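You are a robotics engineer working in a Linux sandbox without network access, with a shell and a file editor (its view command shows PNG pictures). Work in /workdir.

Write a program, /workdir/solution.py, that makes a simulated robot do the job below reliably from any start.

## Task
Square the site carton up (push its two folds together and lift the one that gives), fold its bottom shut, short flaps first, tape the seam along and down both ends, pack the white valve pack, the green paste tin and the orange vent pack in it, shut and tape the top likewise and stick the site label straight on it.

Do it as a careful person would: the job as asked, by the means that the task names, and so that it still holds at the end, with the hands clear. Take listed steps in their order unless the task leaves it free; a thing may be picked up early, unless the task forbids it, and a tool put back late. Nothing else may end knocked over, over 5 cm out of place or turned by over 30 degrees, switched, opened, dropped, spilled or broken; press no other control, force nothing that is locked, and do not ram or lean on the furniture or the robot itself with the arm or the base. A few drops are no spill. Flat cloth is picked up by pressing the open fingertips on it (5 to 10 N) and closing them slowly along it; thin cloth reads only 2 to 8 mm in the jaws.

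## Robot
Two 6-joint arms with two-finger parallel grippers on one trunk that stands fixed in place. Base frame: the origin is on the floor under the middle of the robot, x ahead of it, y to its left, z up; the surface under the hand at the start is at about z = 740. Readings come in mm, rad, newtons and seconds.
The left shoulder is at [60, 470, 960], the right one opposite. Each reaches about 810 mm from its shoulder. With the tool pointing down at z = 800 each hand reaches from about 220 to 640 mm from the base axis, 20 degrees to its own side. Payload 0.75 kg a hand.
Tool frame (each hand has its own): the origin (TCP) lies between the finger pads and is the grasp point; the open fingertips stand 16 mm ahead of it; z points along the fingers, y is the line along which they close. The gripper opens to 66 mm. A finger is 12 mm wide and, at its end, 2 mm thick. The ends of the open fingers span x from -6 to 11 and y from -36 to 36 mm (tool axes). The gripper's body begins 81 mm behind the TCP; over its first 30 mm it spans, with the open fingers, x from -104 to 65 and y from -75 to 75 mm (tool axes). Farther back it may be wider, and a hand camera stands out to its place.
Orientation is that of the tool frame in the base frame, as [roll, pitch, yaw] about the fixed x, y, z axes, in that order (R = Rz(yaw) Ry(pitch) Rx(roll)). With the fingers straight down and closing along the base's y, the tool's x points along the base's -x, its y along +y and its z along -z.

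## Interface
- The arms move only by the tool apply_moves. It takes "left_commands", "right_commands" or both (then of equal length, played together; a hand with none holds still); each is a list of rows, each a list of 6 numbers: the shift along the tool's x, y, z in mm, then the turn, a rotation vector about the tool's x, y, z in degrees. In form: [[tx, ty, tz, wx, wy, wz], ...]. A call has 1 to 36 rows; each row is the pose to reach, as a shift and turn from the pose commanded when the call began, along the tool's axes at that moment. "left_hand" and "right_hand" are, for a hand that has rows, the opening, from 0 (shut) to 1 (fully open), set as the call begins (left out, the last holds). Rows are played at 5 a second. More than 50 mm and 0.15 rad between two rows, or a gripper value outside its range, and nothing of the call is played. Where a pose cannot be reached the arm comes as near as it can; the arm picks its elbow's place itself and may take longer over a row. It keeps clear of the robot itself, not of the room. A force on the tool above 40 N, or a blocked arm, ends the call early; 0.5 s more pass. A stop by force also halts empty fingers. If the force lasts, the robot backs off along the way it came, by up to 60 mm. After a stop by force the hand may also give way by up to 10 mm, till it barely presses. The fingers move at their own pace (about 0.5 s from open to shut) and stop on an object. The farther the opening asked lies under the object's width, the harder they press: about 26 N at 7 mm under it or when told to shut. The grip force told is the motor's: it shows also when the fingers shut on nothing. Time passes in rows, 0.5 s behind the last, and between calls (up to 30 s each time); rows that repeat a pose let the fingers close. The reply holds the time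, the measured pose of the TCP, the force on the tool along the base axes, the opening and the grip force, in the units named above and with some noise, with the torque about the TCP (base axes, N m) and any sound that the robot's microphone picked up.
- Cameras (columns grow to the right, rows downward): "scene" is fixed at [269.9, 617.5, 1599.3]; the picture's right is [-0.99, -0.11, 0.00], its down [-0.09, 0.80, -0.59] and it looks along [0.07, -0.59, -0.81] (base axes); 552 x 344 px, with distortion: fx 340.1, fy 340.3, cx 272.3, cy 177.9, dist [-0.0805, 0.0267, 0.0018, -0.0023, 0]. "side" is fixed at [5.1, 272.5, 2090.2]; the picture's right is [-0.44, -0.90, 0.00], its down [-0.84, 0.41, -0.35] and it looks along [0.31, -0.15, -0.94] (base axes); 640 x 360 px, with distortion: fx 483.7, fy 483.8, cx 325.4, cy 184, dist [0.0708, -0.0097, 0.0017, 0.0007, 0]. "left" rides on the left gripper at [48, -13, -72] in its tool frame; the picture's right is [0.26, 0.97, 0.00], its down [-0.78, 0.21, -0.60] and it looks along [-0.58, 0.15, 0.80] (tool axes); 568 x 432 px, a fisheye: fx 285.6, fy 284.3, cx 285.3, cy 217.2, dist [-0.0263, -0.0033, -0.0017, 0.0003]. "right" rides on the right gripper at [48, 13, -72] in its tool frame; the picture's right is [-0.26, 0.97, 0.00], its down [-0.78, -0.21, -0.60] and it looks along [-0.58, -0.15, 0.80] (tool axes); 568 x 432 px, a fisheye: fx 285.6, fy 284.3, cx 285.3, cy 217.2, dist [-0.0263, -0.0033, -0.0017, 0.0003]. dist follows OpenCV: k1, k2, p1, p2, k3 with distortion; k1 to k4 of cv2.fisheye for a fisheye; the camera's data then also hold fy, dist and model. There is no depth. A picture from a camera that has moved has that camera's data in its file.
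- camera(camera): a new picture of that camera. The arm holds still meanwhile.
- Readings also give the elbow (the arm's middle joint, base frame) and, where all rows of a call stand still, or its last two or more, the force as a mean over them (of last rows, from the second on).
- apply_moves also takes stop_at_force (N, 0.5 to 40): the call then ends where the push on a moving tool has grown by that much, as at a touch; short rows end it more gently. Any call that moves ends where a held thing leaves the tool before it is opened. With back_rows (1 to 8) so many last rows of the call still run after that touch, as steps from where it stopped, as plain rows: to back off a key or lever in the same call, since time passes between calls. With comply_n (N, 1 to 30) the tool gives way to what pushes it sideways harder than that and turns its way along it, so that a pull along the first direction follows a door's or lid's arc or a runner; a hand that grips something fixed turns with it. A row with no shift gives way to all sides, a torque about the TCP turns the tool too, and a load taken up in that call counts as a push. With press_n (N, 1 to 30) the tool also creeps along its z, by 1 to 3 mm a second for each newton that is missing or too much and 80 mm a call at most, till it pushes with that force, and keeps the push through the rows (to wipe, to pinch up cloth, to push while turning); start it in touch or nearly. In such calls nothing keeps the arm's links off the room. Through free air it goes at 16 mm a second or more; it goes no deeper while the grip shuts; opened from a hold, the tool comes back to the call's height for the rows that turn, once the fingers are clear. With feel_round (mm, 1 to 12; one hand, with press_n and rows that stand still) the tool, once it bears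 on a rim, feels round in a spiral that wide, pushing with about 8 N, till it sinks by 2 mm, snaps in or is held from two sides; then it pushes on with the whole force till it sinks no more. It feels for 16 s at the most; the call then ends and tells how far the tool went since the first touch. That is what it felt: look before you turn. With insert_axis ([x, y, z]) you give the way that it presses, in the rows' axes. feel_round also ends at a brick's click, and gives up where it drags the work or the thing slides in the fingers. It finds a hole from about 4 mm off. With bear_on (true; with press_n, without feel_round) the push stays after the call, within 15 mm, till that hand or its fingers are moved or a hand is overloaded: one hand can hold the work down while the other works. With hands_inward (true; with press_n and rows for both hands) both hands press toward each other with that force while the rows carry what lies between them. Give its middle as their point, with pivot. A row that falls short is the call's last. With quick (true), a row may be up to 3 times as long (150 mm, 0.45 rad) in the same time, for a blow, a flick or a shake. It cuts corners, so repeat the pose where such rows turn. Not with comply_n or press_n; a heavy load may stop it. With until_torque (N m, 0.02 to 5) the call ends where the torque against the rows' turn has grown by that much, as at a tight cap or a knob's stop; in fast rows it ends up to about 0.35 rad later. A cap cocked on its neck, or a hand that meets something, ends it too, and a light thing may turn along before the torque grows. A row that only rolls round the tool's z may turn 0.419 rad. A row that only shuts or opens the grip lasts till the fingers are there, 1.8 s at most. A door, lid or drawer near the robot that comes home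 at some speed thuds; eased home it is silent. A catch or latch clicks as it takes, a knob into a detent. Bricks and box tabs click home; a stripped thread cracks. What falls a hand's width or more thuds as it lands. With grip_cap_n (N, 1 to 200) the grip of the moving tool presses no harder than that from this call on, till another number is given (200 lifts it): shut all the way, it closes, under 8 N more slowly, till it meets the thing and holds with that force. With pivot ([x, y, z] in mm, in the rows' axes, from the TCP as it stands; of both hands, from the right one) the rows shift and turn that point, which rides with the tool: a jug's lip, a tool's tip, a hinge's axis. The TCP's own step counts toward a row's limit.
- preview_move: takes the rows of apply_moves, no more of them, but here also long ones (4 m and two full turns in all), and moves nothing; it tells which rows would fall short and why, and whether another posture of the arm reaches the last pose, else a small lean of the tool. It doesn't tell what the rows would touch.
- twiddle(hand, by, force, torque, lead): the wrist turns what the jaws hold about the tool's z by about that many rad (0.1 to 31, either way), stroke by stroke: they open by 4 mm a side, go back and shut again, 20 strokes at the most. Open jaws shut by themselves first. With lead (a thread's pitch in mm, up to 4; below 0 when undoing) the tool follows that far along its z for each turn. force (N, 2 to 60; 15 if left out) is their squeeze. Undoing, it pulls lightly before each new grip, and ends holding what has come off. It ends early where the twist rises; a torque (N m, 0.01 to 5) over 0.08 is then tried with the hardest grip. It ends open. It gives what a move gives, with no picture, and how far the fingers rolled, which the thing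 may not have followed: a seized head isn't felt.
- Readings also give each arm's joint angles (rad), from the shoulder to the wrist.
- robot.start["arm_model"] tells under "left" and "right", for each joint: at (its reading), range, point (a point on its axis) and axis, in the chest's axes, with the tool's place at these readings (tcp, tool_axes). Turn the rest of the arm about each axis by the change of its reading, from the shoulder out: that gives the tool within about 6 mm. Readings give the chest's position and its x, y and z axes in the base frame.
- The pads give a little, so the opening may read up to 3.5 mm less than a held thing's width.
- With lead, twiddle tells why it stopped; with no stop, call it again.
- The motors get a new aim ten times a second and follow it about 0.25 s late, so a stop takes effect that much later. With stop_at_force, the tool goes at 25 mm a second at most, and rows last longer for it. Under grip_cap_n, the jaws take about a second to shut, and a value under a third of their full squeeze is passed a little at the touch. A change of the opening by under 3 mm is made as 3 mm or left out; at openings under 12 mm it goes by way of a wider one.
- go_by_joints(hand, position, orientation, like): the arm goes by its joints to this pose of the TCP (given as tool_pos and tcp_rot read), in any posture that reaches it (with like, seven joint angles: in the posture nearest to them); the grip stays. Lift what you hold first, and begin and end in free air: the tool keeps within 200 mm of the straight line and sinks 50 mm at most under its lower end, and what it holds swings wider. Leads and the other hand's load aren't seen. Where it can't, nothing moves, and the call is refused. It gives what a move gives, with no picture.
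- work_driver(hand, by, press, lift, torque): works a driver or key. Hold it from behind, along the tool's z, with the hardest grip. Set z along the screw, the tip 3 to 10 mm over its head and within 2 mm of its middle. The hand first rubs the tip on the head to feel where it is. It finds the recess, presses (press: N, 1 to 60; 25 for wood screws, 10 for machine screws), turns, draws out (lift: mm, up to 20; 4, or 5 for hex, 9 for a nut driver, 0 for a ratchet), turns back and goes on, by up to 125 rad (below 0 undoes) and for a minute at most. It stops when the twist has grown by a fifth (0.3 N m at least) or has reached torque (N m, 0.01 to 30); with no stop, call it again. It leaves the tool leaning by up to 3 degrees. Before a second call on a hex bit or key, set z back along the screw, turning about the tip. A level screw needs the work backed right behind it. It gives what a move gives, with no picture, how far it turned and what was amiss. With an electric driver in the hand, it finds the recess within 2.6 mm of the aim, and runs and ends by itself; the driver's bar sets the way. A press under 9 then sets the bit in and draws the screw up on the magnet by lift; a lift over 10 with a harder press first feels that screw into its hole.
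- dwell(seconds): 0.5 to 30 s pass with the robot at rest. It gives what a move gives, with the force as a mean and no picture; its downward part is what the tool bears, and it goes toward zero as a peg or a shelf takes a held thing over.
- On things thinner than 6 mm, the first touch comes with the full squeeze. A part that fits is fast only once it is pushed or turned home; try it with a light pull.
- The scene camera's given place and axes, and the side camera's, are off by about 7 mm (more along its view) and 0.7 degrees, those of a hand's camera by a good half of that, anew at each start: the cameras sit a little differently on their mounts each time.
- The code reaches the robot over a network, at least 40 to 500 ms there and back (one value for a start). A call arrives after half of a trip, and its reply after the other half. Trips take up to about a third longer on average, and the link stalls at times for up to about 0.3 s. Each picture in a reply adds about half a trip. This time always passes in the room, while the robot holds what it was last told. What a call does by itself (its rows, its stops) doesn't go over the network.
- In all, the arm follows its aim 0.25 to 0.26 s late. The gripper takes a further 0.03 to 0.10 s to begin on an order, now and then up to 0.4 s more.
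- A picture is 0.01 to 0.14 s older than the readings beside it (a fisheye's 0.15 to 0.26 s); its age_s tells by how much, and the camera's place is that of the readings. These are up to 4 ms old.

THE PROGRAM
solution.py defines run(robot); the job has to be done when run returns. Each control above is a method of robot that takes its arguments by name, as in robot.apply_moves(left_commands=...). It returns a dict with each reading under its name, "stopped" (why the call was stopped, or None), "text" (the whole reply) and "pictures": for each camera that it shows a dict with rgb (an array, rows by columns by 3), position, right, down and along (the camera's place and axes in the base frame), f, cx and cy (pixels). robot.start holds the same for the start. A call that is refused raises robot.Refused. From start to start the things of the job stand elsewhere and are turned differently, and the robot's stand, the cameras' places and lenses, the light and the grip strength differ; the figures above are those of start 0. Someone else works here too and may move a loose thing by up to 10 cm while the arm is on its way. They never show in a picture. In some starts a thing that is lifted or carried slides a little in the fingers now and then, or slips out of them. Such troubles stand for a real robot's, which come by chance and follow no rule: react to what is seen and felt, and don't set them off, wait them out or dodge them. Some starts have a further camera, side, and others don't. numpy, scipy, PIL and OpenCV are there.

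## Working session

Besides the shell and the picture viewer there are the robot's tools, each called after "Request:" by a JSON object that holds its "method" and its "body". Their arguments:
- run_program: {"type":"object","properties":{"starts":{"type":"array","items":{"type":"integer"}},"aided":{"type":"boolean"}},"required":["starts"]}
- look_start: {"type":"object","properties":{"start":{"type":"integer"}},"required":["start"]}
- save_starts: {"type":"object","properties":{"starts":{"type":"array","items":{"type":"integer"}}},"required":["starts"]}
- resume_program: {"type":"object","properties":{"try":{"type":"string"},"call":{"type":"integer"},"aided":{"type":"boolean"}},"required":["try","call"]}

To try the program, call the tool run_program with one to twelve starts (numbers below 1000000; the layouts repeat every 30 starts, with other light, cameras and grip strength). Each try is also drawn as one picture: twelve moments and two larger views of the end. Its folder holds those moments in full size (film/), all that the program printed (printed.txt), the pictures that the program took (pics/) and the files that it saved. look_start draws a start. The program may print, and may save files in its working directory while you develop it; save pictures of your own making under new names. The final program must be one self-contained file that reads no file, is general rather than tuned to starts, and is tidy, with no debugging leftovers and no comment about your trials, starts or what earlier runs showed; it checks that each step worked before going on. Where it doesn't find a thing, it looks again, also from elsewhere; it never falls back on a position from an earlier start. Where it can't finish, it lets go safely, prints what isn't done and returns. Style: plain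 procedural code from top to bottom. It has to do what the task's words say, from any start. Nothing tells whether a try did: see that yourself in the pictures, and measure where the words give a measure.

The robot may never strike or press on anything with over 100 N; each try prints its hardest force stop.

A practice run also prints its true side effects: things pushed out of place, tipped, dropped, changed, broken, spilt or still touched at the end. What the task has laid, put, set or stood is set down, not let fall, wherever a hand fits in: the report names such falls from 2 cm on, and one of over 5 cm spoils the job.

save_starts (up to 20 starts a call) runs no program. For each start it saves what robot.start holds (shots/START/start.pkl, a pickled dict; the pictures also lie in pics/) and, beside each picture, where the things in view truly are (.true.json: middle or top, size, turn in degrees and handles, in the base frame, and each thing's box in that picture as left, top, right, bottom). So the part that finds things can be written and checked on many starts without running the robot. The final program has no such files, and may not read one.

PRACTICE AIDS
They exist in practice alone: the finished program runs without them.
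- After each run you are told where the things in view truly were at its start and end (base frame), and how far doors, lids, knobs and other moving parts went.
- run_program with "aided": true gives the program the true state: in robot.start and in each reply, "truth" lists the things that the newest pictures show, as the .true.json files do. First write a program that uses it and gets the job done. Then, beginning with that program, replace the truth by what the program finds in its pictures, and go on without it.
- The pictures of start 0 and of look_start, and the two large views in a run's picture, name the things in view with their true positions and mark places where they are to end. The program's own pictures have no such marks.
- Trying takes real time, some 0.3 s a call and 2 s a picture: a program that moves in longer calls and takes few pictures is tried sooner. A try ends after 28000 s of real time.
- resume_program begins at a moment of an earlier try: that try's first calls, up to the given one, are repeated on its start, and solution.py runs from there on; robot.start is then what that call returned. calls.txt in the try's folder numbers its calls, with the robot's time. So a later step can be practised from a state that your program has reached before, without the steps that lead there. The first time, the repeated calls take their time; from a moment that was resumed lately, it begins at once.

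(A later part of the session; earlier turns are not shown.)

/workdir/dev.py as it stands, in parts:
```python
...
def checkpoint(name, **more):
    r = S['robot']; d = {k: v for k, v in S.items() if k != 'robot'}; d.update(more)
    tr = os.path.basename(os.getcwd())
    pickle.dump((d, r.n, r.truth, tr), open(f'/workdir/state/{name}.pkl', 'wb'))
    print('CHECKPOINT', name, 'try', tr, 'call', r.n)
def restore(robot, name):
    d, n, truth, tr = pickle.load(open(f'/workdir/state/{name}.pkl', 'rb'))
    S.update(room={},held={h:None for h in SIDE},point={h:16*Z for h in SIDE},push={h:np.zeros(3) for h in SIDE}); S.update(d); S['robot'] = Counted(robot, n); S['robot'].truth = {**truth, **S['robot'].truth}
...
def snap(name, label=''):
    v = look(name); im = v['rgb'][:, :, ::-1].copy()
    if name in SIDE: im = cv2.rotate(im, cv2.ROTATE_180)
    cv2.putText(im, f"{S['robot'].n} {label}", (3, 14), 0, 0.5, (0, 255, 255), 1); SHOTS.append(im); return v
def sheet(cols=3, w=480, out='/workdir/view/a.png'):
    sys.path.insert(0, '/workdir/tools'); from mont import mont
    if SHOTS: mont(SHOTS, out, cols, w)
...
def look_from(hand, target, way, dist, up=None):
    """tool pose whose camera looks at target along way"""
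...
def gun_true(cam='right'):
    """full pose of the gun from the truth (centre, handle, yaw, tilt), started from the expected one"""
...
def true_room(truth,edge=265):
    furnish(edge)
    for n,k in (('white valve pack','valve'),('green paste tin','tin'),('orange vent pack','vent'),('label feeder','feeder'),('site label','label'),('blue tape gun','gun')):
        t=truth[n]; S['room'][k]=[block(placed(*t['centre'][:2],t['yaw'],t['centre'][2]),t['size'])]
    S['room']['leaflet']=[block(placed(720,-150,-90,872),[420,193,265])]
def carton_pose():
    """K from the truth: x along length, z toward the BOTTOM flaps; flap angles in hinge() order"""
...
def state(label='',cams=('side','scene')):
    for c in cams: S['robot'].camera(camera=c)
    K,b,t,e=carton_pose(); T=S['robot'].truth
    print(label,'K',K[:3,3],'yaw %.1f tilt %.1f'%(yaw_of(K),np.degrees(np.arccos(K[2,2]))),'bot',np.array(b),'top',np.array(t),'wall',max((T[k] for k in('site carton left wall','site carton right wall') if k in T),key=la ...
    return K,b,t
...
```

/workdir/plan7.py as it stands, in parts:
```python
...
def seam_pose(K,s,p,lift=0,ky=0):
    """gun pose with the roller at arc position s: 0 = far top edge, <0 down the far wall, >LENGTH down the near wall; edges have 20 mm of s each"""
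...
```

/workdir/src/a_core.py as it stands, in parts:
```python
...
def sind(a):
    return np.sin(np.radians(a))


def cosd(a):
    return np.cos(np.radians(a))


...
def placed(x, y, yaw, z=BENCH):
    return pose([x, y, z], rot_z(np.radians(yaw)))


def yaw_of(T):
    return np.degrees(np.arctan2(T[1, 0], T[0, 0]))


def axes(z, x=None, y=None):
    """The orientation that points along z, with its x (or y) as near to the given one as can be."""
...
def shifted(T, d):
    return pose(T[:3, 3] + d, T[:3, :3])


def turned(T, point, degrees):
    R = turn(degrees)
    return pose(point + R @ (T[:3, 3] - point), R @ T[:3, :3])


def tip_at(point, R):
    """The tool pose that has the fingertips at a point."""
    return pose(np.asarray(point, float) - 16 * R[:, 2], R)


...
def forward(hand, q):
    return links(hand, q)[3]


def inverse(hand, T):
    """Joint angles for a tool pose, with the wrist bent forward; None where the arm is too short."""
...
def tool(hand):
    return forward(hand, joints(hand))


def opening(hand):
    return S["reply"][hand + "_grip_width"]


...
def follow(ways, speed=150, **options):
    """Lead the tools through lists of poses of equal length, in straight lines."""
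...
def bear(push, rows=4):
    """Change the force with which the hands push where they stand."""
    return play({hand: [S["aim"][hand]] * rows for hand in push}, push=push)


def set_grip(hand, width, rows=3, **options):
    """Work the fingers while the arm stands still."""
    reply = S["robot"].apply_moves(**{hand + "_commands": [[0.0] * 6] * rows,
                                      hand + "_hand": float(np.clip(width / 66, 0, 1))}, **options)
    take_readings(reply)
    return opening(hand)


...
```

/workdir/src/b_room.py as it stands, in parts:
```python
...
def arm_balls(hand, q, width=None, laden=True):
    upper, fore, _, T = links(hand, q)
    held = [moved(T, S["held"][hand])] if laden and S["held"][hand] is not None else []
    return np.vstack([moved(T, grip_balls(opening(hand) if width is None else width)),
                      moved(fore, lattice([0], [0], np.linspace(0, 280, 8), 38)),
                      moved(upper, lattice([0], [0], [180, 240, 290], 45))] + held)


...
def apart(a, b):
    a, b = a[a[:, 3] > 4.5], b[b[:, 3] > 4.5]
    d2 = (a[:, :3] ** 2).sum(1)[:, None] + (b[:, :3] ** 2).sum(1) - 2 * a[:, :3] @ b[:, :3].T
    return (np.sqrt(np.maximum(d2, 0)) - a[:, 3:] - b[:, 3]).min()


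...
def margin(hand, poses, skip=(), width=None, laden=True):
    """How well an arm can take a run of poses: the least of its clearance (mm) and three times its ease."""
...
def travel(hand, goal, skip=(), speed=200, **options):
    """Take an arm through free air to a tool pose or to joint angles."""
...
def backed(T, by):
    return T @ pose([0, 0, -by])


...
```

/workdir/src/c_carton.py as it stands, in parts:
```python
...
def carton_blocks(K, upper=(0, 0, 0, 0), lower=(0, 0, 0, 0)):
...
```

```bash
cd /workdir && cat src/b_room.py src/c_carton.py dev.py
```

```text
# ---------------------------------------------------------------- keeping clear

def lattice(xs, ys, zs, radius):
    return np.array([[x, y, z, radius] for x in xs for y in ys for z in zs], float)


FINGER = np.vstack([lattice(np.array([-1, 0, 1]) * wide, [r, thick - r], [z], r) for z, wide, thick, r in (
    (14, 4, 2, 1), (4, 6, 6, 2), (-8, 9, 10, 3), (-20, 11, 14, 4), (-34, 14, 21, 5), (-48, 18, 26, 6),
    (-64, 18, 26, 6))])
HAND = np.vstack([lattice([-11, 11], np.linspace(-64, 64, 9), [-86], 11),
                  lattice([30, 52], [-22, 0, 22], [-80], 14),
                  lattice([-46, -65, -84, -103], [-11, 11], [-107, -125], 11),
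                  lattice([0], [0], np.linspace(-125, -205, 5), 38)])


def grip_balls(width):
    """The gripper as balls (x, y, z, radius) in the tool frame."""
    finger = FINGER + [0, width / 2, 0, 0]
    return np.vstack([finger, finger * [1, -1, 1, 1], HAND])


def moved(T, balls):
    return np.column_stack([at(T, balls[:, :3]), balls[:, 3]])


def arm_balls(hand, q, width=None, laden=True):
    upper, fore, _, T = links(hand, q)
    held = [moved(T, S["held"][hand])] if laden and S["held"][hand] is not None else []
    return np.vstack([moved(T, grip_balls(opening(hand) if width is None else width)),
                      moved(fore, lattice([0], [0], np.linspace(0, 280, 8), 38)),
                      moved(upper, lattice([0], [0], [180, 240, 290], 45))] + held)


def block(T, size, centre=(0, 0, 0)):
    return inv(T @ pose(centre)), np.asarray(size, float) / 2


def room(skip=()):
    return [b for name, blocks in S["room"].items() if name not in skip for b in blocks]


def distance(balls, blocks):
    """The least distance between some balls and some blocks."""
    if not blocks:
        return 999.0
    back, half = np.array([b[0] for b in blocks]), np.array([b[1] for b in blocks])
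    d = np.abs(balls[:, :3] @ back[:, :3, :3].transpose(0, 2, 1) + back[:, None, :3, 3]) - half[:, None]
    return (np.linalg.norm(np.maximum(d, 0), axis=2) + np.minimum(d.max(2), 0) - balls[:, 3]).min()


def apart(a, b):
    a, b = a[a[:, 3] > 4.5], b[b[:, 3] > 4.5]
    d2 = (a[:, :3] ** 2).sum(1)[:, None] + (b[:, :3] ** 2).sum(1) - 2 * a[:, :3] @ b[:, :3].T
    return (np.sqrt(np.maximum(d2, 0)) - a[:, 3:] - b[:, 3]).min()


def other(hand):
    return "left" if hand == "right" else "right"


def ease(q):
    """Degrees to the nearest joint limit or stretched joint, where the wrist's counts as well."""
    return leeway(q) if q is None else min(leeway(q), np.degrees(q[4]) - 8)


def margin(hand, poses, skip=(), width=None, laden=True):
    """How well an arm can take a run of poses: the least of its clearance (mm) and three times its ease."""
    path = [inverse(hand, T) for T in poses]
    least = 3 * min(ease(q) for q in path)
    if least < 0:
        return least - 50
    if len(path) > 1 and np.abs(np.diff(path, axis=0)).max() > 1.7:
        return -50.0
    blocks = room(skip)
    return min(least, *(distance(arm_balls(hand, q, width, laden), blocks) for q in path))


def route(hand, goal, skip=(), keep=25.0):
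    """Corners of a way in joint angles that keeps clear of the room and the other arm."""
    start, blocks, partner = S["aim"][hand], room(skip), arm_balls(other(hand), S["aim"][other(hand)])

    def free(q):
        balls = arm_balls(hand, q)
        return min(distance(balls, blocks), apart(balls, partner) - 10)

    ends = [(q, free(q) - 2) for q in (start, goal)]

    def passable(a, b):
        count = int(np.abs(b - a) @ [600, 600, 500, 250, 300, 150] / 25) + 2
        way = np.linspace(a, b, count)
        for q in way[np.argsort(np.arange(count) * 0.618 % 1)]:
            if free(q) < min(keep, *(there + 40 * np.abs(q - end).max() for end, there in ends)):
                return False
        return True

    if passable(start, goal):
        return [start, goal]
    chance = np.random.default_rng(0)
    trees = [[[start]], [[goal]]]
    for k in range(900):
        mine, theirs = trees[k % 2], trees[1 - k % 2]
        way = mine[chance.integers(len(mine))]
        lift = np.array([0, -0.5, -0.2, 0, 0, 0]) * chance.random()
        q = way[-1] + (theirs[0][0] - way[-1]) * chance.random() * 0.5 + lift + chance.normal(0, 0.08 + k / 2500, 6)
        if ease(q) < 2 or not passable(way[-1], q):
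            continue
        mine.append(way + [q])
        for rest in sorted(theirs, key=lambda w: np.abs(w[-1] - q).sum())[:2]:
            if passable(q, rest[-1]):
                corners = mine[-1] + rest[::-1] if k % 2 == 0 else rest + mine[-1][::-1]
                short = [0]
                while short[-1] < len(corners) - 1:
                    i = short[-1]
                    short.append(next(j for j in range(len(corners) - 1, i, -1)
                                      if j == i + 1 or passable(corners[i], corners[j])))
                return [corners[i] for i in short]
    raise Trouble(f"no clear way was found for the {hand} arm")


def travel(hand, goal, skip=(), speed=200, **options):
    """Take an arm through free air to a tool pose or to joint angles."""
    corners = route(hand, solved(hand, [goal])[0] if goal.shape == (4, 4) else goal, skip)
    for k, q in enumerate(corners[1:]):
        stopped = swing({hand: q}, speed, **options)
        if stopped:
            raise Trouble(f"the {hand} arm was stopped on its way: {stopped}")


def backed(T, by):
    return T @ pose([0, 0, -by])


def furnish(edge):
    """The fixed things: the bench from its front edge on, and the robot's own stand."""
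    S["room"]["bench"] = [block(pose([edge + 400, 0, BENCH - 100]), [800, 2400, 200])]
    S["room"]["stand"] = [block(pose([-10, 0, 735]), [400, 1300, 200])]


# ---------------------------------------------------------------- the carton's shape

LENGTH, WIDTH, HEIGHT, BOARD, FLAP = 227.0, 157.0, 105.5, 3.5, 76.0
STILTS = 51.0 + FLAP  # height of the carton's middle when it stands on straight flaps


def hinge(K, side, end=1):
    """Frame of a flap's crease: x along it, y inward, z along the straight flap.

    K is the carton's middle, with x along its length and z toward the end that is worked on.
    Sides 0 and 2 (along +x and -x) are the short ones."""
    out = rot_z(side * np.pi / 2) @ X
    reach, rise = ((LENGTH - BOARD) / 2, 47.0) if side % 2 == 0 else ((WIDTH - BOARD) / 2, 51.0)
    return K @ pose(out * reach + end * rise * Z, axes(end * Z, y=-out))


def flap(K, side, angle, end=1):
    """Frame of a flap that is folded inward by an angle."""
    return hinge(K, side, end) @ pose(np.zeros(3), turn(-angle * X))


def carton_blocks(K, upper=(0, 0, 0, 0), lower=(0, 0, 0, 0)):
    blocks = []
    for side in range(4):
        span = (WIDTH if side % 2 == 0 else LENGTH) - 2 * BOARD
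        blocks.append(block(hinge(K, side), [span, BOARD, 100], [0, 0, -49]))
        blocks += [block(flap(K, side, folds[side], end), [span - 4, BOARD, FLAP], [0, 0, FLAP / 2])
                   for end, folds in ((1, upper), (-1, lower))]
    return blocks
"""development harness: loads src/*.py into one namespace, logs calls, saves checkpoints for resume"""
import glob, pickle, os, json, sys, time
for _f in sorted(glob.glob('/workdir/src/*.py')):
    exec(compile(open(_f).read(), _f, 'exec'), globals())
np.set_printoptions(precision=1, suppress=True, linewidth=200)
class Counted:
    def __init__(s, robot, n=0): s.r = robot; s.n = n; s.start = robot.start; s.Refused = robot.Refused; s.truth = {}; s.note(robot.start); s.log=[]
    def note(s, r):
        for t in r.get('truth') or []: s.truth[t['name']] = dict(t, call=s.n)
    def __getattr__(s, k):
        f = getattr(s.r, k)
        def g(**kw):
            s.n += 1; r = f(**kw); s.note(r); s.fresh = r.get('truth')
            if r.get('stopped'): print('  [call', s.n, 'stopped:', r['stopped'][:100], ']')
            extra = [l for l in r.get('text', '').split('\n') if l and not l.startswith(('clock', 'left_', 'right_', 'chest', 'taken', 'left joints', 'right joints','stop'))]
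            if extra: print('  [call', s.n, extra, ']')
            return r
        return g
def checkpoint(name, **more):
    r = S['robot']; d = {k: v for k, v in S.items() if k != 'robot'}; d.update(more)
    tr = os.path.basename(os.getcwd())
    pickle.dump((d, r.n, r.truth, tr), open(f'/workdir/state/{name}.pkl', 'wb'))
    print('CHECKPOINT', name, 'try', tr, 'call', r.n)
def restore(robot, name):
    d, n, truth, tr = pickle.load(open(f'/workdir/state/{name}.pkl', 'rb'))
    S.update(room={},held={h:None for h in SIDE},point={h:16*Z for h in SIDE},push={h:np.zeros(3) for h in SIDE}); S.update(d); S['robot'] = Counted(robot, n); S['robot'].truth = {**truth, **S['robot'].truth}
def offline(name):
    d, n, truth, tr = pickle.load(open(f'/workdir/state/{name}.pkl', 'rb')); S.update(room={},held={h:None for h in SIDE}); S.update(d); return truth
def startno(): return int(os.getcwd().split('start')[-1].split('_')[0])
SHOTS = []
def snap(name, label=''):
    v = look(name); im = v['rgb'][:, :, ::-1].copy()
    if name in SIDE: im = cv2.rotate(im, cv2.ROTATE_180)
    cv2.putText(im, f"{S['robot'].n} {label}", (3, 14), 0, 0.5, (0, 255, 255), 1); SHOTS.append(im); return v
def sheet(cols=3, w=480, out='/workdir/view/a.png'):
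    sys.path.insert(0, '/workdir/tools'); from mont import mont
    if SHOTS: mont(SHOTS, out, cols, w)
def tru(name): return S['robot'].truth[name]
def carton_truth():
    s = ''
    for t in S['robot'].fresh or []:
        n = t['name']
        if n == 'site carton': s += f" C{t['centre']} y{t['yaw']} t{t['tilt']}"
        elif n.startswith('site carton') and 'now' in t: s += ' ' + ''.join(w[0] if w != 'back' else 'k' for w in n.split()[2:4]) + f"={t['now']:.0f}"
    return s
def show(h, label=''):
    print(label, h[0].upper(), tool(h)[:3, 3], 'F', force(h), 'w', opening(h), 'lag', (tool(h)[:3, 3] - forward(h, S['aim'][h])[:3, 3]))
def look_from(hand, target, way, dist, up=None):
    """tool pose whose camera looks at target along way"""
    best=None
    for roll in range(0,360,15):
        R=axes(way,x=turn(unit(way)*roll)@np.cross(way,[0.3,0.1,1.0]))
        T=pose(np.array(target)-unit(way)*dist,R)@inv(S['mount'][hand]); q=inverse(hand,T)
        if leeway(q)>5:
            sc=T[2,3]+0.5*at(T,[0,0,-200])[2]-20*abs(q-S['aim'][hand]).max()
            if best is None or sc>best[0]: best=(sc,q)
def gunpose():
    t=tru('blue tape gun'); return placed(*t['centre'][:2],t['yaw'],t['centre'][2])
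def gun_true(cam='right'):
    """full pose of the gun from the truth (centre, handle, yaw, tilt), started from the expected one"""
    S['robot'].camera(camera=cam); t=tru('blue tape gun')
    if t['call']!=S['robot'].n: S['robot'].camera(camera='scene'); t=tru('blue tape gun')
    R0=(tool('right')@inv(S['grasp']))[:3,:3]; c=np.array(t['centre']); h=np.array(t['handles'][0])-c
    def res(w):
        R=turn(w)@R0
        return np.r_[(R@[-93,-18,0]-h)/0.5,(np.degrees(np.arccos(np.clip(R[2,2],-1,1)))-t['tilt'])/0.4,wrap(yaw_of(R)-t['yaw'])*np.hypot(*R[:2,0])/0.4,w/50]
    return pose(c,turn(least_squares(res,np.zeros(3)).x)@R0)
def slip(label=''):
    G=gun_true(); E=tool('right')@inv(S['grasp']); D=inv(E)@G
    print(label,'slip: at grip',at(D,S['grasp'][:3,3])-S['grasp'][:3,3],'rot(gun axes)',angles(D[:3,:3]),'roller',at(G,[141,-50,0]),'w',opening('right'),'F',force('right'),'ff',S['reply']['right_finger_force']); return G
def grasp(s,sign=1,x=-62,z=-2):
    return pose([x,-18,z],axes([sind(s),0,-cosd(s)],x=sign*np.array([cosd(s),0,sind(s)])))
def gun_at(pt,fwd,p):
    xg=fwd*cosd(p)-Z*sind(p); yg=fwd*sind(p)+Z*cosd(p); R=np.column_stack([xg,yg,np.cross(xg,yg)])
    return pose(pt-R@[141,-50,0],R)

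def true_room(truth,edge=265):
    furnish(edge)
    for n,k in (('white valve pack','valve'),('green paste tin','tin'),('orange vent pack','vent'),('label feeder','feeder'),('site label','label'),('blue tape gun','gun')):
        t=truth[n]; S['room'][k]=[block(placed(*t['centre'][:2],t['yaw'],t['centre'][2]),t['size'])]
    S['room']['leaflet']=[block(placed(720,-150,-90,872),[420,193,265])]
def carton_pose():
    """K from the truth: x along length, z toward the BOTTOM flaps; flap angles in hinge() order"""
    T=S['robot'].truth; n=S['robot'].n; pts=[]; loc=[]
    for side,w in ((0,'right'),(1,'back'),(2,'left'),(3,'front')):
        for end,e in ((1,'bottom'),(-1,'top')):
            t=T.get(f'site carton {w} {e} flap')
            if t and t['call']>=n-3:
                H=hinge(np.eye(4),side,end); pts+=[t['pivot'],t['centre']]; loc+=[H[:3,3],at(flap(np.eye(4),side,t['now'],end),[0,0,38])]
    pts,loc=np.array(pts,float),np.array(loc)
    R=Rotation.align_vectors(pts-pts.mean(0),loc-loc.mean(0))[0].as_matrix(); K=pose(pts.mean(0)-R@loc.mean(0),R)
    fl=lambda e:[T.get(f'site carton {w} {e} flap',{}).get('now',0) for w in ('right','back','left','front')]
    return K,fl('bottom'),fl('top'),np.abs(at(K,loc)-pts).max()
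def state(label='',cams=('side','scene')):
    for c in cams: S['robot'].camera(camera=c)
    K,b,t,e=carton_pose(); T=S['robot'].truth
    print(label,'K',K[:3,3],'yaw %.1f tilt %.1f'%(yaw_of(K),np.degrees(np.arccos(K[2,2]))),'bot',np.array(b),'top',np.array(t),'wall',max((T[k] for k in('site carton left wall','site carton right wall') if k in T),key=lambda t:t['call'])['now'],'err %.0f'%e,[t['name'] for t in S['robot'].fresh if 'tape' in t['name'] and 'gun' not in t['name']] or '')
    return K,b,t
def why(hand,poses,skip=(),width=None):
    out=[]
    for T in poses:
        q=inverse(hand,T)
        if q is None: out.append('far'); continue
        b=arm_balls(hand,q,width); d={n:distance(b,bl) for n,bl in S['room'].items() if n not in skip}
        j=np.argmin(np.minimum(q-LOW,HIGH-q)); d[f'ease(q{j+1},q3={np.degrees(q[2]):.0f},q5={np.degrees(q[4]):.0f})']=3*ease(q); n=min(d,key=d.get); out.append(f'{n}:{d[n]:.0f}')
    return ' '.join(out)
def off(name):
    import types
    d,n,truth,tr=pickle.load(open(f'/workdir/state/{name}.pkl','rb')); offline(name); S['robot']=types.SimpleNamespace(truth=truth,n=n); return truth
```

```bash
cd /workdir && cat plan1.py plan2.py plan3.py plan6.py plan7.py; echo ------; cat runs/037_start4/solution.py; echo -----; cat runs/036_start4/solution.py; echo ----; cat runs/035_start4/solution.py
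```

```text
from dev import *
def plan_up(K,K1,hand='right'):
    H=hinge(K,1); res=[]
    way=[shifted(between(K,K1,t),[0,0,h]) for t,h in((0,0),(0,25),(.25,60),(.5,55),(.75,40),(1,15),(1,0))]
    for u in (-60,-30,0,30,60):
      for a in (-30,-20,-10,0,10,20):
        for sg in (1,-1):
          for pitch in (0,20):
            def at_depth(dp,tl):
                R=turn(tl*X)@axes([sind(a),0,-cosd(a)],y=sg*Y)
                return H@tip_at([u-(88-dp)*np.tan(np.radians(a)),0,FLAP-dp],R)
            entry=[at_depth(dp,tl*pitch) for dp,tl in((-20,1),(20,.8),(50,.35),(88,0))]; P=entry[-1]
            carry=[W@inv(K)@P for W in way]+[backed(K1@inv(K)@P,105)]
            m=min(margin(hand,entry+carry,skip=['carton'],width=36),10+margin(hand,entry,width=36)*3)
            res.append((m-abs(a)/3-abs(u)/10-pitch/5,u,a,sg,pitch,entry,carry))
    return max(res,key=lambda r:r[0])
if __name__=='__main__':
    true_room(off('ov4')); K,b,t,e=carton_pose(); S['room']['carton']=carton_blocks(K,b,t)
    for K1 in (placed(390,-150,-35,BENCH+STILTS),placed(390,-170,-35,BENCH+STILTS)):
        r=plan_up(K,K1); print(r[:5],why('right',r[5]+r[6],['carton'],36))
from dev import *
def finger_on(K,side,a,tilt,r,w,lean,sg,u=0):
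    """tool pose whose outer finger's tip lies on the flap's outer face; tilt = lean of the hand's body inward"""
    H=hinge(K,side); R=turn(-tilt*X)@axes([sind(lean),0,-cosd(lean)],y=sg*Y)
    p=at(inv(H)@flap(K,side,a),[u,-BOARD/2,r])
    return H@tip_at(p+R[:,1]*sg*w/2,R)
def score(hand,K,side,steps,lean,sg,u,folds):
    m=999
    for a,tilt,r,w in steps:
        f=list(folds); f[side]=a; bl=carton_blocks(K,f); del bl[side*3+1]; S['room']['carton']=bl
        m=min(m,margin(hand,[finger_on(K,side,a,tilt,r,w,lean,sg,u)],width=w))
    return m
if __name__=='__main__':
    true_room(off('up4')); K,b,t,e=carton_pose()
    for side,folds in((2,[0,0,0,0]),(0,[0,0,90,0]),(0,[0,0,0,0]),(2,[90,0,0,0])):
      for top in (45,55,65):
        steps=[(0,0,54,3.5),(top/2,top/2,54,3.5),(top,top,54,3.5),(top+5,top-20,54,20),(90,0,54,34),(135,0,46,34)]
        res=sorted(((round(score('right',K,side,steps,lean,sg,u,folds)),lean,sg,u) for lean in(-30,-15,0,15,30) for sg in(1,-1) for u in(-40,-20,0,20,40)),reverse=True)
        print(side,folds,top,res[:4])
from plan2 import *
def on_flap(K,side,a,kx,r,off=2):
    H=flap(K,side,a); u=kx*(H[:3,0]@K[:3,0]); return at(H,[u,-BOARD/2-off,r])
def Lway(K,A,kx,tl,ti,sg,off=2):
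    return [tip_at(on_flap(K,1,a,kx,60,off),K[:3,:3]@turn(-ti*(1-a/90)*X)@axes([sind(tl),0,-cosd(tl)],y=sg*Y)) for a in A]
def Rway(K,A,kx,ti,sg,off=5):
    return [tip_at(on_flap(K,3,a,kx,np.interp(a,[0,90],[60,45]),off),K[:3,:3]@axes([0,sind(ti),-cosd(ti)],y=sg*X)) for a in A]
def Lhold(K,kx,tl,sg,ky=0,dz=0):
    return K@tip_at([kx,ky,HEIGHT/2+3+dz],axes([sind(tl),0,-cosd(tl)],y=sg*Y))
if __name__=='__main__':
    true_room(off('sh4')); K,b,t,e=carton_pose(); print(K[:3,3],yaw_of(K),b); A=[0,30,60,90]; del S['room']['carton']
    for kx in(-70,-50):
      for tl in (30,40,50):
        for sg in(1,-1):
            W=Lway(K,A,kx,tl,20,sg)+[Lhold(K,kx,tl,sg)]; m=margin('left',W,width=0)
            best=[]
            for ti in(30,45):
              for s2 in(1,-1):
                V=Rway(K,A+[90],kx+15,ti,s2); m2=margin('right',V,width=44)
                ap=min(apart(arm_balls('left',inverse('left',a),w),arm_balls('right',inverse('right',c),44)) for a,c,w in zip(W,V,[0,0,0,0,36])) if min(m,m2)>-50 else -99
                best.append((round(min(m2,ap)),round(m2),ti,s2))
            print(kx,tl,sg,round(m),sorted(best,reverse=True)[:2])
from plan5 import *
def end_pinch(K,side,a,theta,sg,depth=30,r=55,back=0):
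    """pinch on a long flap from beyond its -x end"""
    H=flap(K,side,a); s=np.sign(H[:3,0]@K[:3,0])
    return backed(H@tip_at([s*(-108+depth),0,r],axes([s*cosd(theta),0,-sind(theta)],y=sg*Y)),back)
def wedge(K,h,ky=-3,lean=3,sg=1):
    return K@tip_at([0,ky,47+h],axes([0,sind(lean),-cosd(lean)],x=-Y))
if __name__=='__main__':
    true_room(off('sh4')); K,b,t,e=carton_pose(); bl=carton_blocks(K,[90,0,90,0]); S['room']['carton']=[bl[4],bl[10]]
    for ky in(-3,5,12):
      for lean in(0,5,10): print(ky,lean,why('right',[wedge(K,h,ky,lean) for h in(40,0,-25)],width=66))
    for theta in(0,15,30):
        for sg in(1,-1):
            W=[end_pinch(K,1,0,theta,sg,back=50)]+[end_pinch(K,1,a,theta,sg) for a in(0,35,70)]
            print(theta,sg,why('left',W,['carton'],30),[round(apart(arm_balls('left',inverse('left',w),4),arm_balls('right',inverse('right',wedge(K,-25)),66))) for w in W[1:3]],W[1][2,0].round(1))
from plan6 import *
GUN=np.vstack([lattice(np.linspace(-142,-30,7),[-18],[0],12),lattice([141],[-50],[-14,0,14],12.5),lattice([100,120],[-30],[-16,0,16],12),
   np.array([[31+40*cosd(a),7.5+40*sind(a),z,15] for a in range(0,360,30) for z in(-14,14)])])
def seam_pose(K,s,p,lift=0,ky=0):
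    """gun pose with the roller at arc position s: 0 = far top edge, <0 down the far wall, >LENGTH down the near wall; edges have 20 mm of s each"""
    r=12.5+lift; h=HEIGHT/2; e=LENGTH/2
    if s<=-20: c=[e+r,h+s+20]
    elif s<0: c=[e+r*cosd((s+20)*4.5),h+r*sind((s+20)*4.5)]
    elif s<=LENGTH: c=[e-s,h+r]
    elif s<LENGTH+20: c=[-e-r*sind((s-LENGTH)*4.5),h+r*cosd((s-LENGTH)*4.5)]
    else: c=[-e-r,h-(s-LENGTH-20)]
    return gun_at(at(K,[c[0],ky,c[1]]),K[:3,0],p)
if __name__=='__main__':
    true_room(off('lg4')); K,b,t,e=carton_pose(); g=grasp(45,x=-58,z=-6); S['held']['right']=moved(inv(g),GUN); S['room']['carton']=carton_blocks(K,b,t)
    Lb=arm_balls('left',joints('left'))
    for s,p in((-75,88),(-75,80),(-75,70),(-75,60),(-20,80),(-20,60),(0,60),(0,45),(60,60),(60,45),(100,60),(120,60),(227,45),(247,45),(300,45),(300,65)):
        T=seam_pose(K,s,p)@g; q=inverse('right',T)
        print(s,p,why('right',[T],['carton','gun'],22),'carton %.0f'%distance(moved(seam_pose(K,s,p),GUN[10:]),S['room']['carton']),'L %.0f'%apart(Lb,arm_balls('right',q,22)) if q is not None else '')
------
import sys; sys.path.insert(0,'/workdir')
from plan7 import *
def run(robot):
    restore(robot,'tp4'); L,R='left','right'
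    K,b,t=state('start'); S['room']['carton']=carton_blocks(K,b,t); g=S['grasp']; f=K[:3,0]
    W=lambda s,p,lift=0: seam_pose(K,s,p,lift)@g
    def rep(l):
        G=gun_true(); S['robot'].camera(camera='side'); K2,b,t,e=carton_pose(); print(l,'roller',at(inv(K2)@G,[141,-50,0]),'pitch %.1f'%np.degrees(np.arctan2(-G[2,0],G[2,1])),'w',opening(R),'F',force(R)@K[:3,:3],'arm',at(inv(K)@tool(R)@inv(g),[141,-50,0]),'K',(K2-K)[:3,3])
    bear({L:-15*Z})
    for p in(75,92):
        follow({R:[W(-75,p,15)]},50); settle({R:W(-75,p,15)}); rep(f'p{p} off')
        follow({R:[W(-75,p)]},20,push={R:0*Z})
        for F in(3,6,10):
            bear({R:-F*f}); follow({R:[W(-45,p)]},20,push={R:-F*f}); rep(f' F{F} up'); follow({R:[W(-75,p)]},30,push={R:-F*f})
        bear({R:0*Z}); follow({R:[W(-75,p,15)]},50)
    rep('end'); snap('scene'); sheet(1,552)
-----
import sys; sys.path.insert(0,'/workdir')
from plan7 import *
def run(robot):
    restore(robot,'tq4'); L,R='left','right'
    K,b,t=state('start'); S['room']['carton']=carton_blocks(K,b,t); g=S['grasp']; f=K[:3,0]
    W=lambda s,p,lift=0: seam_pose(K,s,p,lift)@g
    def rep(l):
        G=gun_true(); K2,b,t=state(l,['side']); print('    roller in K',at(inv(K2)@G,[141,-50,0]),'pitch %.0f'%np.degrees(np.arctan2(-G[2,0],G[2,1])),'F',force(R))
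    bear({L:0*Z}); follow({L:[shifted(tool(L),15*Z-20*f)]},60); state('L off',['side'])
    T=K@tip_at([0,55,HEIGHT/2+4],axes([0,-sind(58),-cosd(58)],x=Z))
    travel(L,shifted(T,30*Z),grip={L:36}); follow({L:[T]},40); bear({L:-12*Z}); state('L side',['side'])
    follow({R:[W(160,52),W(222,45)]},30,push={R:-7*Z}); rep('near edge'); snap('scene')
    follow({R:[W(s,43) for s in(227,232,237,242,247)]},25,push={R:6*f}); rep('round')
    follow({R:[W(305,42)]},25,push={R:6*f}); rep('down'); snap('scene'); snap('left')
    checkpoint('tr4')
    for p in (52,62,72):
        follow({R:[W(305,p)]},40,push={R:6*f}); rep(f'cut {p}')
    bear({R:0*Z}); follow({R:[W(305,60,40)]},30); rep('away'); snap('scene')
    bear({L:0*Z}); follow({L:[shifted(tool(L),40*Z)]},60); state('L off',['side'])
    follow({R:[shifted(tool(R),[-20,-60,130])]},80)
    T=placed(419,-481,10,769)@g; travel(R,shifted(T,60*Z),speed=120); follow({R:[shifted(T,3*Z)]},40); set_grip(R,50); S['held'][R]=None; S['load'][R]=(0,Z); S['point'][R]=16*Z
    follow({R:[backed(T,80)]},80); K,b,t=state('gun back'); print(tru('blue tape gun'))
    travel(L,look_from(L,at(K,[-113,0,20]),K[:3,:3]@[1,-0.3,-0.6],230)); snap('left'); travel(L,PARKED)
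    for way in([-0.5,0.8,-0.6],[-0.3,0.8,-0.8],[-0.25,0.9,-0.3]):
        q=look_from(R,at(K,[113,0,20]),K[:3,:3]@way,260)
        if q is not None and margin(R,[forward(R,q)])>10: travel(R,q); snap('right'); break
    snap('scene'); checkpoint('ts4')
    sheet(2,552)
----
import sys; sys.path.insert(0,'/workdir')
from plan7 import *
def run(robot):
    restore(robot,'lg4'); L,R='left','right'
    K,b,t=state('start'); S['room']['carton']=carton_blocks(K,b,t); G=gunpose()
    g=S['grasp']=grasp(45,x=-58,z=-6); T=G@g
    travel(R,shifted(T,60*Z),grip={R:50}); follow({R:[T]},50); settle({R:T},1); print(set_grip(R,0,5))
    S['load'][R]=(4.0,at(inv(g),[15,-5,0])); follow({R:[shifted(T,80*Z)]},40); del S['room']['gun']
    S['held'][R]=moved(inv(g),GUN)
    travel(R,seam_pose(K,-20,75,30)@g,speed=120); G=slip('upright'); g=S['grasp']=inv(G)@tool(R); S['held'][R]=moved(inv(g),GUN); S['point'][R]=at(inv(g),[141,-50,0])
    K,b,t=state('ready'); checkpoint('tp4'); f=K[:3,0]
    W=lambda s,p,lift=0: seam_pose(K,s,p,lift)@g
    def rep(l):
        G=gun_true(); K2,b,t=state(l,['side']); print('    roller in K',at(inv(K2)@G,[141,-50,0]),'F',force(R))
    follow({R:[W(-70,75,15)]},50); settle({R:W(-70,75,15)}); rep('off wall')
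    follow({R:[W(-70,75)]},20,push={R:0*Z}); bear({R:-4*f}); rep('on wall'); snap('scene')
    follow({R:[W(-22,72)]},25,push={R:-4*f}); rep('up'); snap('scene')
    follow({R:[W(s,70) for s in(-15,-10,-5,0,5)]},25,push={R:-6*Z}); rep('edge')
    follow({R:[W(100,62)]},30,push={R:-7*Z}); rep('top'); snap('scene'); snap('side'); snap('left'); snap('right')
    checkpoint('tq4')
    sheet(2,552)
```

View /workdir/start0/pics/000_scene.png

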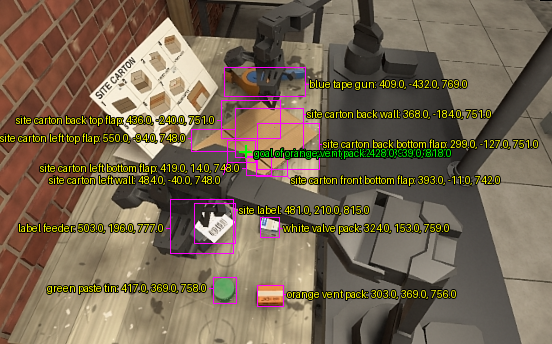

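```bash
cd /workdir; cat runs/037_start4/printed.txt | cut -c1-220; ls runs | tail -5; ls runs/037_start4; python -c "
import json;d=json.load(open('shots/4/pics/000_scene.true.json')) if __import__('os').path.exists('shots/4/pics/000_scene.true.json') else None
print(d)" | cut -c1-3000; ls shots/4 shots/4/*
```

```text
start K [ 401.5 -128.9  866.3] yaw -17.1 tilt 0.1 bot [89.8 90.  89.8 90.1] top [ 0.4 -2.5 12.   0.3] wall 90.4 err 1 
p75 off roller [142.    0.   -1.4] pitch 74.8 w 21.8 F [10.3  9.5 -2.5] arm [143.2   0.3  -1.4] K [-0.  0.  0.]
 F3 up roller [124.7   1.4  26.4] pitch 74.4 w 21.8 F [ 4.4  1.9 -9.3] arm [123.5   0.3  26.4] K [-0.1 -0.2  0.1]
 F6 up roller [125.5   4.6  24.3] pitch 73.0 w 21.8 F [  4.8   1.5 -10.2] arm [118.1   2.5  24.8] K [-0.9 -0.7  0.4]
  [call 317 ['heard: rip'] ]
 F10 up roller [124.5  10.7  27.9] pitch 70.3 w 22.6 F [ 4.3 -1.7 -9.7] arm [106.5   9.1  27.8] K [-1.1 -0.7  0.4]
  [call 321 ['heard: snap'] ]
p92 off roller [144.6   1.5  -7. ] pitch 91.5 w 21.8 F [16.  11.3  0.6] arm [143.4   0.4  -5. ] K [-0.4 -0.   0.1]
 F3 up roller [126.    1.3  30.8] pitch 90.2 w 21.8 F [-11.  -10.2 -10.3] arm [121.8   2.1  33.2] K [-0.4 -0.   0.1]
 F6 up roller [125.2   6.   30. ] pitch 89.2 w 21.8 F [ -8.4 -10.3 -11. ] arm [117.5   6.4  32.7] K [-0.4 -0.   0.1]
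  [call 341 ['heard: rip'] ]
 F10 up roller [125.6  13.8  27.7] pitch 86.2 w 22.9 F [-2.1 -6.7 -7.7] arm [106.2  11.   32.5] K [-0.5 -0.2  0. ]
  [call 344 ['heard: rip'] ]
end roller [141.2   4.6  -0.2] pitch 91.1 w 21.8 F [-12.3  -8.6  -9.1] arm [138.6   1.    3.6] K [-0.5 -0.1  0. ]
033_start4
034_start4
035_start4
036_start4
037_start4
calls.txt
film
film.png
pics
printed.txt
solution.py
{'time_s': 0.0, 'things': [{'name': 'site carton', 'centre': [415.0, -75.0, 742.0], 'size': [220.0, 101.0, 4.0], 'yaw': -90.0, 'tilt': 0, 'foot_top_z': [740.0, 743.0]}, {'name': 'white valve pack', 'centre': [558.0, 272.0, 759.0], 'size': [95.0, 48.0, 38.0], 'yaw': -89.0, 'tilt': 0, 'foot_top_z': [740.0, 778.0], 'box': [256, 86, 277, 103]}, {'name': 'site carton inside', 'top': [370.0, -75.0, 818.0], 'size': [208.0, 138.0], 'yaw': -90.0}, {'name': 'green paste tin', 'centre': [315.0, 92.0, 758.0], 'size': [53.0, 53.0, 36.0], 'yaw': 2.0, 'tilt': 0, 'foot_top_z': [740.0, 776.0], 'box': [190, 149, 211, 172]}, {'name': 'orange vent pack', 'centre': [402.0, 265.0, 756.0], 'size': [60.0, 42.0, 32.0], 'yaw': -163.0, 'tilt': 0, 'foot_top_z': [740.0, 772.0], 'box': [206, 102, 231, 124]}, {'name': 'site label', 'centre': [530.0, 150.0, 815.0], 'size': [76.0, 114.0, 0.0], 'yaw': -90.0, 'tilt': 0, 'foot_top_z': [814.0, 816.0], 'box': [247, 103, 293, 129]}, {'name': 'label feeder', 'centre': [556.0, 150.0, 777.0], 'size': [120.0, 118.0, 75.0], 'yaw': -90.0, 'tilt': 0, 'foot_top_z': [740.0, 815.0], 'box': [254, 97, 304, 150]}, {'name': 'site carton left bottom flap', 'centre': [330.0, -40.0, 748.0], 'handles': [[300.0, -64.0, 749.0]], 'moves': 'turns', 'axis': [0.0, -1.0, 0.03], 'pivot': [368.0, -40.0, 748.0], 'now': 0.0, 'shut_open': [90.0, 0.0], 'box': [197, 175, 237, 226]}, {'name': 'site carton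 front bottom flap', 'centre': [326.0, -75.0, 742.0], 'handles': [[296.0, -39.0, 742.0]], 'moves': 'turns', 'axis': [0.0, 1.0, 0.0], 'pivot': [364.0, -75.0, 742.0], 'now': 0.0, 'shut_open': [90.0, 0.0], 'box': [196, 182, 236, 228]}, {'name': 'site carton back bottom flap', 'centre': [326.0, -225.0, 751.0], 'handles': [[296.0, -261.0, 751.0]], 'moves': 'turns', 'axis': [0.0, -1.0, 0.0], 'pivot': [364.0, -225.0, 751.0], 'now': 0.0, 'shut_open': [90.0, 0.0], 'box': [205, 220, 259, 313]}, {'name': 'site carton left wall', 'centre': [415.0, -40.0, 748.0], 'moves': 'turns', 'axis': [-1.0, 0.0, 0.0], 'pivot': [415.0, -115.0, 749.0], 'now': 2.0, 'shut_open': [90.0, 0.0], 'box': [224, 167, 273, 219]}, {'name': 'site carton right bottom flap', 'centre': [330.0, -260.0, 744.0], 'handles': [[300.0, -236.0, 744.0]], 'moves': 'turns', 'axis': [0.0, 1.0, -0.03], 'pivot': [368.0, -260.0, 744.0], 'now': -0.0, 'shut_open': [90.0, 0.0], 'box': [226, 302, 259, 313]}, {'name': 'site carton back wall', 'centre': [415.0, -225.0, 751.0], 'moves': 'turns', 'axis': [-1.0, 0.0, 0.0], 'pivot': [415.0, -335.0, 749.0], 'now': 178.0, 'shut_open': [90.0, 0.0], 'box': [235, 209, 305, 304]}, {'name': 'site carton right wall', 'centre': [415.0, -260.0, 744.0], 'moves': 'turns', 'axis': [-1.0, 0.0, 0.0], 'pivot': [415.0, -185.0, 743.0], 'now': 2.0, 'shut_open': [90.0, 0.0], 'box': [262, 292, 302, 304]}, {'name': 'site carton left top flap', 'centre': [500.0, -40.0, 748.0], 'handles': [[530.0, -40.0, 748.0]], 'moves': 'turns', 'axis': [0.0, 1.0, -0.03], 'pivot': [462.0, -40.0, 748.0], 'now': 0.0, 'shut_
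shots/4/start.pkl

shots/4:
pics
start.pkl

shots/4/pics:
000_left.json
000_left.png
000_left.true.json
000_right.json
000_right.png
000_right.true.json
000_scene.json
000_scene.png
000_scene.true.json
000_side.json
000_side.png
000_side.true.json
```

```bash
cd /workdir && cat > /tmp/c.py <<'E'
import sys; sys.path.insert(0,'/workdir')
from plan7 import *
true_room(off('tp4')); K,b,t,e=carton_pose(); g=S['grasp']; f=K[:3,0]
def comp(T):
    q=inverse('right',T); P=lambda q: at(forward('right',q),S['point']['right'])
    return np.array([K[:3,:3].T@(P(q-sag('right',q,K[:3,:3]@d)+sag('right',q))-P(q)) for d in np.eye(3)])
for s,p in((-45,75),(-45,92),(100,62),(280,42),(280,25)):
    T=seam_pose(K,s,p)@g; print(s,p,np.degrees(inverse('right',T))); print(comp(T))
print(g)
E
python /tmp/c.py; sed -n 310,350p runs/037_start4/calls.txt | cut -c1-100 | head -45; cat > tools/layouts.py <<'E'
import json,glob,numpy as np
for s in range(30):
    T={}
    for f in glob.glob(f'/workdir/shots/{s}/pics/*.true.json'):
        for t in json.load(open(f))['things']: T[t['name']]=t
    def c(n): 
        t=T.get(n); return '%4d %4d %4d'%(*t['centre'][:2],t['yaw']) if t else '   -    -    -'
    print('%2d'%s,'C',c('site carton'),'|F',c('label feeder'),'|G',c('blue tape gun'),'|v',c('white valve pack'),'|t',c('green paste tin')[:9],'|o',c('orange vent pack'),'|',[ (n,t['centre']) for n,t in T.items() if not any(k in n for k in('site carton','site label','feeder','gun','valve','tin','vent'))])
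E
python tools/layouts.py
```

```text
-45 75 [ 29.3  11.6  78.9  20.5  53.4 -56.8]
[[ 4.4 -2.4  0.5]
 [-2.4  3.   0.7]
 [ 0.5  0.7  1.5]]
-45 92 [ 20.6  29.7  50.4  31.4  77.4 -53.4]
[[ 4.3 -2.4 -0. ]
 [-2.4  3.2  0.7]
 [-0.1  0.7  1.3]]
100 62 [ 54.5  -7.6  99.8 -13.   43.  -23.4]
[[ 4.1 -1.6  0.7]
 [-1.6  2.1  0.7]
 [ 0.7  0.7  1.5]]
280 42 [ 97.8  -0.2 113.5 -65.8  60.   38.6]
[[ 3.5 -0.8  0.7]
 [-0.8  1.5  0.7]
 [ 0.7  0.7  1.6]]
280 25 [106.9  12.8 113.8 -78.2  73.   48.8]
[[ 3.1 -1.   0.5]
 [-1.   1.7  0.7]
 [ 0.5  0.7  1.8]]
[[  0.6   0.    0.8 -52. ]
 [  0.   -1.    0.  -21.4]
 [  0.8   0.   -0.6  -1.3]
 [  0.    0.    0.    1. ]]
310 524.6 s apply_moves
311 526.1 s apply_moves
312 528.8 s apply_moves
313 529.0 s camera
314 529.3 s camera
315 531.7 s apply_moves
316 533.2 s apply_moves
317 535.9 s apply_moves
318 536.1 s camera
319 536.4 s camera
320 538.8 s apply_moves
321 540.3 s apply_moves
322 541.8 s apply_moves
323 544.9 s apply_moves
324 545.8 s apply_moves
325 546.7 s apply_moves
326 547.6 s apply_moves
327 547.8 s camera
328 548.1 s camera
329 550.4 s apply_moves
330 551.9 s apply_moves
331 554.6 s apply_moves
332 554.8 s camera
333 555.1 s camera
334 557.5 s apply_moves
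335 559.0 s apply_moves
336 561.7 s apply_moves
337 561.9 s camera
338 562.2 s camera
339 564.6 s apply_moves
340 566.2 s apply_moves
341 568.9 s apply_moves
342 569.1 s camera
343 569.4 s camera
344 571.8 s apply_moves
345 573.3 s apply_moves
346 574.8 s apply_moves
347 575.0 s camera
348 575.2 s camera
349 575.5 s camera
 0 C  462  -67 -129 |F  503  196 -122 |G  409 -432   14 |v  324  153  -93 |t  417  369 |o  303  369    7 | []
 1 C  291 -157  -75 |F  524  123  -79 |G    -    -    - |v  283  149  -95 |t  378  182 |o  307   47  -37 | []
 2 C  440 -182  -64 |F  578  113  -59 |G  469 -557   29 |v  422   49 -157 |t  297   72 |o  311  218   43 | []
 3 C  415   25  -90 |F    -    -    - |G    -    -    - |v  358  182  168 |t  583  135 |o  320  335  155 | []
 4 C  415  -75  -90 |F  556  150  -90 |G    -    -    - |v  558  272  -89 |t  315   92 |o  402  265 -163 | []
 5 C  423 -116  -94 |F  588  139  -76 |G    -    -    - |v  445  146   69 |t  532  293 |o  309  281 -130 | [('carton leaflet', [677.0, -189.0, 873.0])]
 6 C    -    -    - |F  606    0  -90 |G    -    -    - |v  357   89   55 |t  457  204 |o  562  146  -82 | []
 7 C  436 -106  -86 |F    -    -    - |G    -    -    - |v  322  173  131 |t  375  342 |o  455  257  -59 | []
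 8 C    -    -    - |F  656  100  -90 |G  519 -531   10 |v  437  188   77 |t  501   67 |o  617  264 -139 | []
 9 C    -    -    - |F  606    0  -90 |G  500 -558   17 |v  384   36  -36 |t  350  196 |o  520  145 -163 | []
10 C  465  -25  -90 |F  606  200  -90 |G    -    -    - |v  434  189  125 |t  552  355 |o  342  299   30 | []
11 C  305 -123  -92 |F  519  140  -72 |G  392 -494   24 |v  342  182 -178 |t  393  345 |o  323  102   90 | []
12 C  474 -156  -65 |F    -    -    - |G    -    -    - |v  567  278  -44 |t  476   77 |o  399  293  -46 | []
13 C  500 -203  -62 |F  530   34 -104 |G  573 -595   33 |v  391  -10 -180 |t  395  219 |o  404  119 -120 | []
14 C  454  -65  -72 |F  541  144  -89 |G    -    -    - |v  351  137 -166 |t  653  141 |o  382  225 -168 | []
15 C  480  -35  -77 |F  592  227 -106 |G    -    -    - |v  320  238  -82 |t  463  207 |o  469  373 -125 | []
16 C    -    -    - |F  506  114 -105 |G    -    -    - |v  326   12   38 |t  440  244 |o  324  177  -76 | []
17 C    -    -    - |F    -    -    - |G    -    -    - |v  378   62  140 |t  420  254 |o  485   51   91 | []
18 C    -    -    - |F  510  139  -95 |G    -    -    - |v  387  284   30 |t  644  158 |o  287   13   73 | []
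19 C  407 -155  -68 |F  553  101 -107 |G    -    -    - |v  381   52  103 |t  402  211 |o  307  237   20 | []
20 C  484 -257  -97 |F    -    -    - |G  490 -645    1 |v  382  -42   40 |t  369   67 |o  554  189  105 | [('carton leaflet', [762.0, -281.0, 873.0])]
21 C    -    -    - |F  508   16  -89 |G    -    -    - |v  362   57 -162 |t  528  188 |o  380  -46  -35 | []
22 C  465  -11  -86 |F  637  244  -64 |G    -    -    - |v  388  268   -6 |t  329  186 |o  463  163   26 | []
23 C    -    -    - |F    -    -    - |G    -    -    - |v  561  268   19 |t  420  130 |o  533  134   98 | []
24 C  411  -74  -96 |F  644  110  -71 |G  533 -461   20 |v  345  132  132 |t  542  369 |o  465  160 -108 | []
25 C  465 -125  -90 |F  606  100  -90 |G    -    -    - |v  349  205 -178 |t  459  198 |o  460   80  -95 | []
26 C  370 -166  -89 |F    -    -    - |G    -    -    - |v  347  199  116 |t  478  164 |o  313   22  -16 | []
27 C  462 -136  -61 |F  621   95  -97 |G    -    -    - |v  450  245  143 |t  616  226 |o  448   97 -103 | []
28 C  478 -103  -79 |F  576  162  -90 |G    -    -    - |v  352  208  106 |t  370  311 |o  330   81  -89 | []
29 C  327 -116  -74 |F  508  145  -84 |G  431 -430   11 |v  396  170  -94 |t  536  275 |o  300  186   26 | []
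```

```bash
cd /workdir && cat >> plan7.py <<'E'
def flexed(K,s,p,F,g,lift=0,ky=0,dx=0):
    """tool pose for the roller at s bearing with force F (on the carton), allowing for the give of the jaws"""
    G=shifted(seam_pose(K,s,p,lift,ky),dx*K[:3,0]); T=G@g; r=at(G,[141,-50,0])
    M=np.cross(r-T[:3,3],F)@G[:3,2]/1000; a=np.sign(M)*np.interp(abs(M),[0,.54,.86,1.12,1.4],[0,.4,2,5,8])
    return turned(T,T[:3,3],a*G[:3,2])
E
cat > solution.py <<'E'
import sys; sys.path.insert(0,'/workdir')
from plan7 import *
def run(robot):
    restore(robot,'tp4'); L,R='left','right'
    K,b,t=state('start'); S['room']['carton']=carton_blocks(K,b,t); g=S['grasp']; f=K[:3,0]; O=0*Z
    def go(s,p,F,speed=25,**k): follow({R:[flexed(K,s,p,F,g,**k)]},speed,push={R:F})
    def rep(l):
        G=gun_true(); S['robot'].camera(camera='side'); K2,b,t,e=carton_pose(); print(l,'roller',at(inv(K2)@G,[141,-50,0]),'pitch %.1f'%np.degrees(np.arctan2(-G[2,0],G[2,1])),'w',opening(R),'arm',at(inv(K)@tool(R)@inv(g),[141,-50,0]),'K',(K2-K)[:3,3],'%.1f'%(yaw_of(K2)-yaw_of(K)))
    bear({L:-15*Z})
    go(-85,92,O,50,lift=15); go(-85,92,O); go(-85,92,-6*f,10); rep('far wall')
    go(-22,92,-6*f); rep('up')
    go(-10,88,-4.5*f-4.5*Z,10); go(0,85,-7*Z,10); rep('edge')
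    go(100,62,-7*Z); rep('top')
    bear({L:0*Z}); follow({L:[shifted(tool(L),15*Z-20*f)]},60)
    T=K@tip_at([0,55,HEIGHT/2+4],axes([0,-sind(58),-cosd(58)],x=Z))
    travel(L,shifted(T,30*Z),grip={L:36}); follow({L:[T]},40); bear({L:-15*Z})
    go(180,50,-7*Z); go(220,32,-7*Z); rep('near edge'); checkpoint('tr4')
    go(227,30,-7*Z,dx=-6); rep('over 6')
    go(227,30,-7*Z,dx=-12); rep('over 12')
    go(252,30,6.5*f,15); rep('near wall')
    go(312,28,6.5*f); rep('down'); snap('scene')
    go(312,28,O,10); rep('eased'); go(312,28,O,lift=25); rep('away')
    bear({L:0*Z}); follow({L:[shifted(tool(L),40*Z)]},60)
    follow({R:[shifted(tool(R),[0,-60,130])]},80)
    T=placed(419,-481,10,769)@g; travel(R,shifted(T,60*Z),speed=120); follow({R:[shifted(T,3*Z)]},40); set_grip(R,50); S['held'][R]=None; S['load'][R]=(0,Z); S['point'][R]=16*Z
    follow({R:[backed(T,80)]},80); K,b,t=state('gun back')
    travel(L,look_from(L,at(K,[-113,0,20]),K[:3,:3]@[1,-0.3,-0.6],230)); snap('left'); travel(L,PARKED)
    for way in([-0.5,0.8,-0.6],[-0.3,0.8,-0.8],[-0.25,0.9,-0.3]):
        q=look_from(R,at(K,[113,0,20]),K[:3,:3]@way,260)
        if q is not None and margin(R,[forward(R,q)])>10: travel(R,q); snap('right'); break
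    snap('scene'); checkpoint('tt4')
    sheet(2,552)
E
cat > /tmp/c.py <<'E'
import sys; sys.path.insert(0,'/workdir')
from plan7 import *
true_room(off('tp4')); K,b,t,e=carton_pose(); g=S['grasp']; f=K[:3,0]; del S['room']['gun']
T=K@tip_at([0,55,HEIGHT/2+4],axes([0,-sind(58),-cosd(58)],x=Z)); Lb=arm_balls('left',inverse('left',T),36)
for s,p,F in((-85,92,-6*f),(-22,92,-6*f),(220,32,-7*Z),(252,30,6.5*f),(312,28,6.5*f)):
    T=flexed(K,s,p,F,g); print(s,p,why('right',[T]),apart(Lb,arm_balls('right',inverse('right',T))), at(inv(K)@T@inv(g),[141,-50,0]))
E
python /tmp/c.py
```

```text
-85 92 carton:-11 110.08816146714645 [108.3   0.   -8.2]
-22 92 carton:-11 96.13477937927115 [108.3   0.   54.8]
220 32 carton:-5 97.9745331589062 [-115.9   -0.    55. ]
252 30 carton:-2 106.5495171274444 [-122.6    0.    52.2]
312 28 carton:-3 123.78024278116618 [-123.1    0.    -8.2]
```

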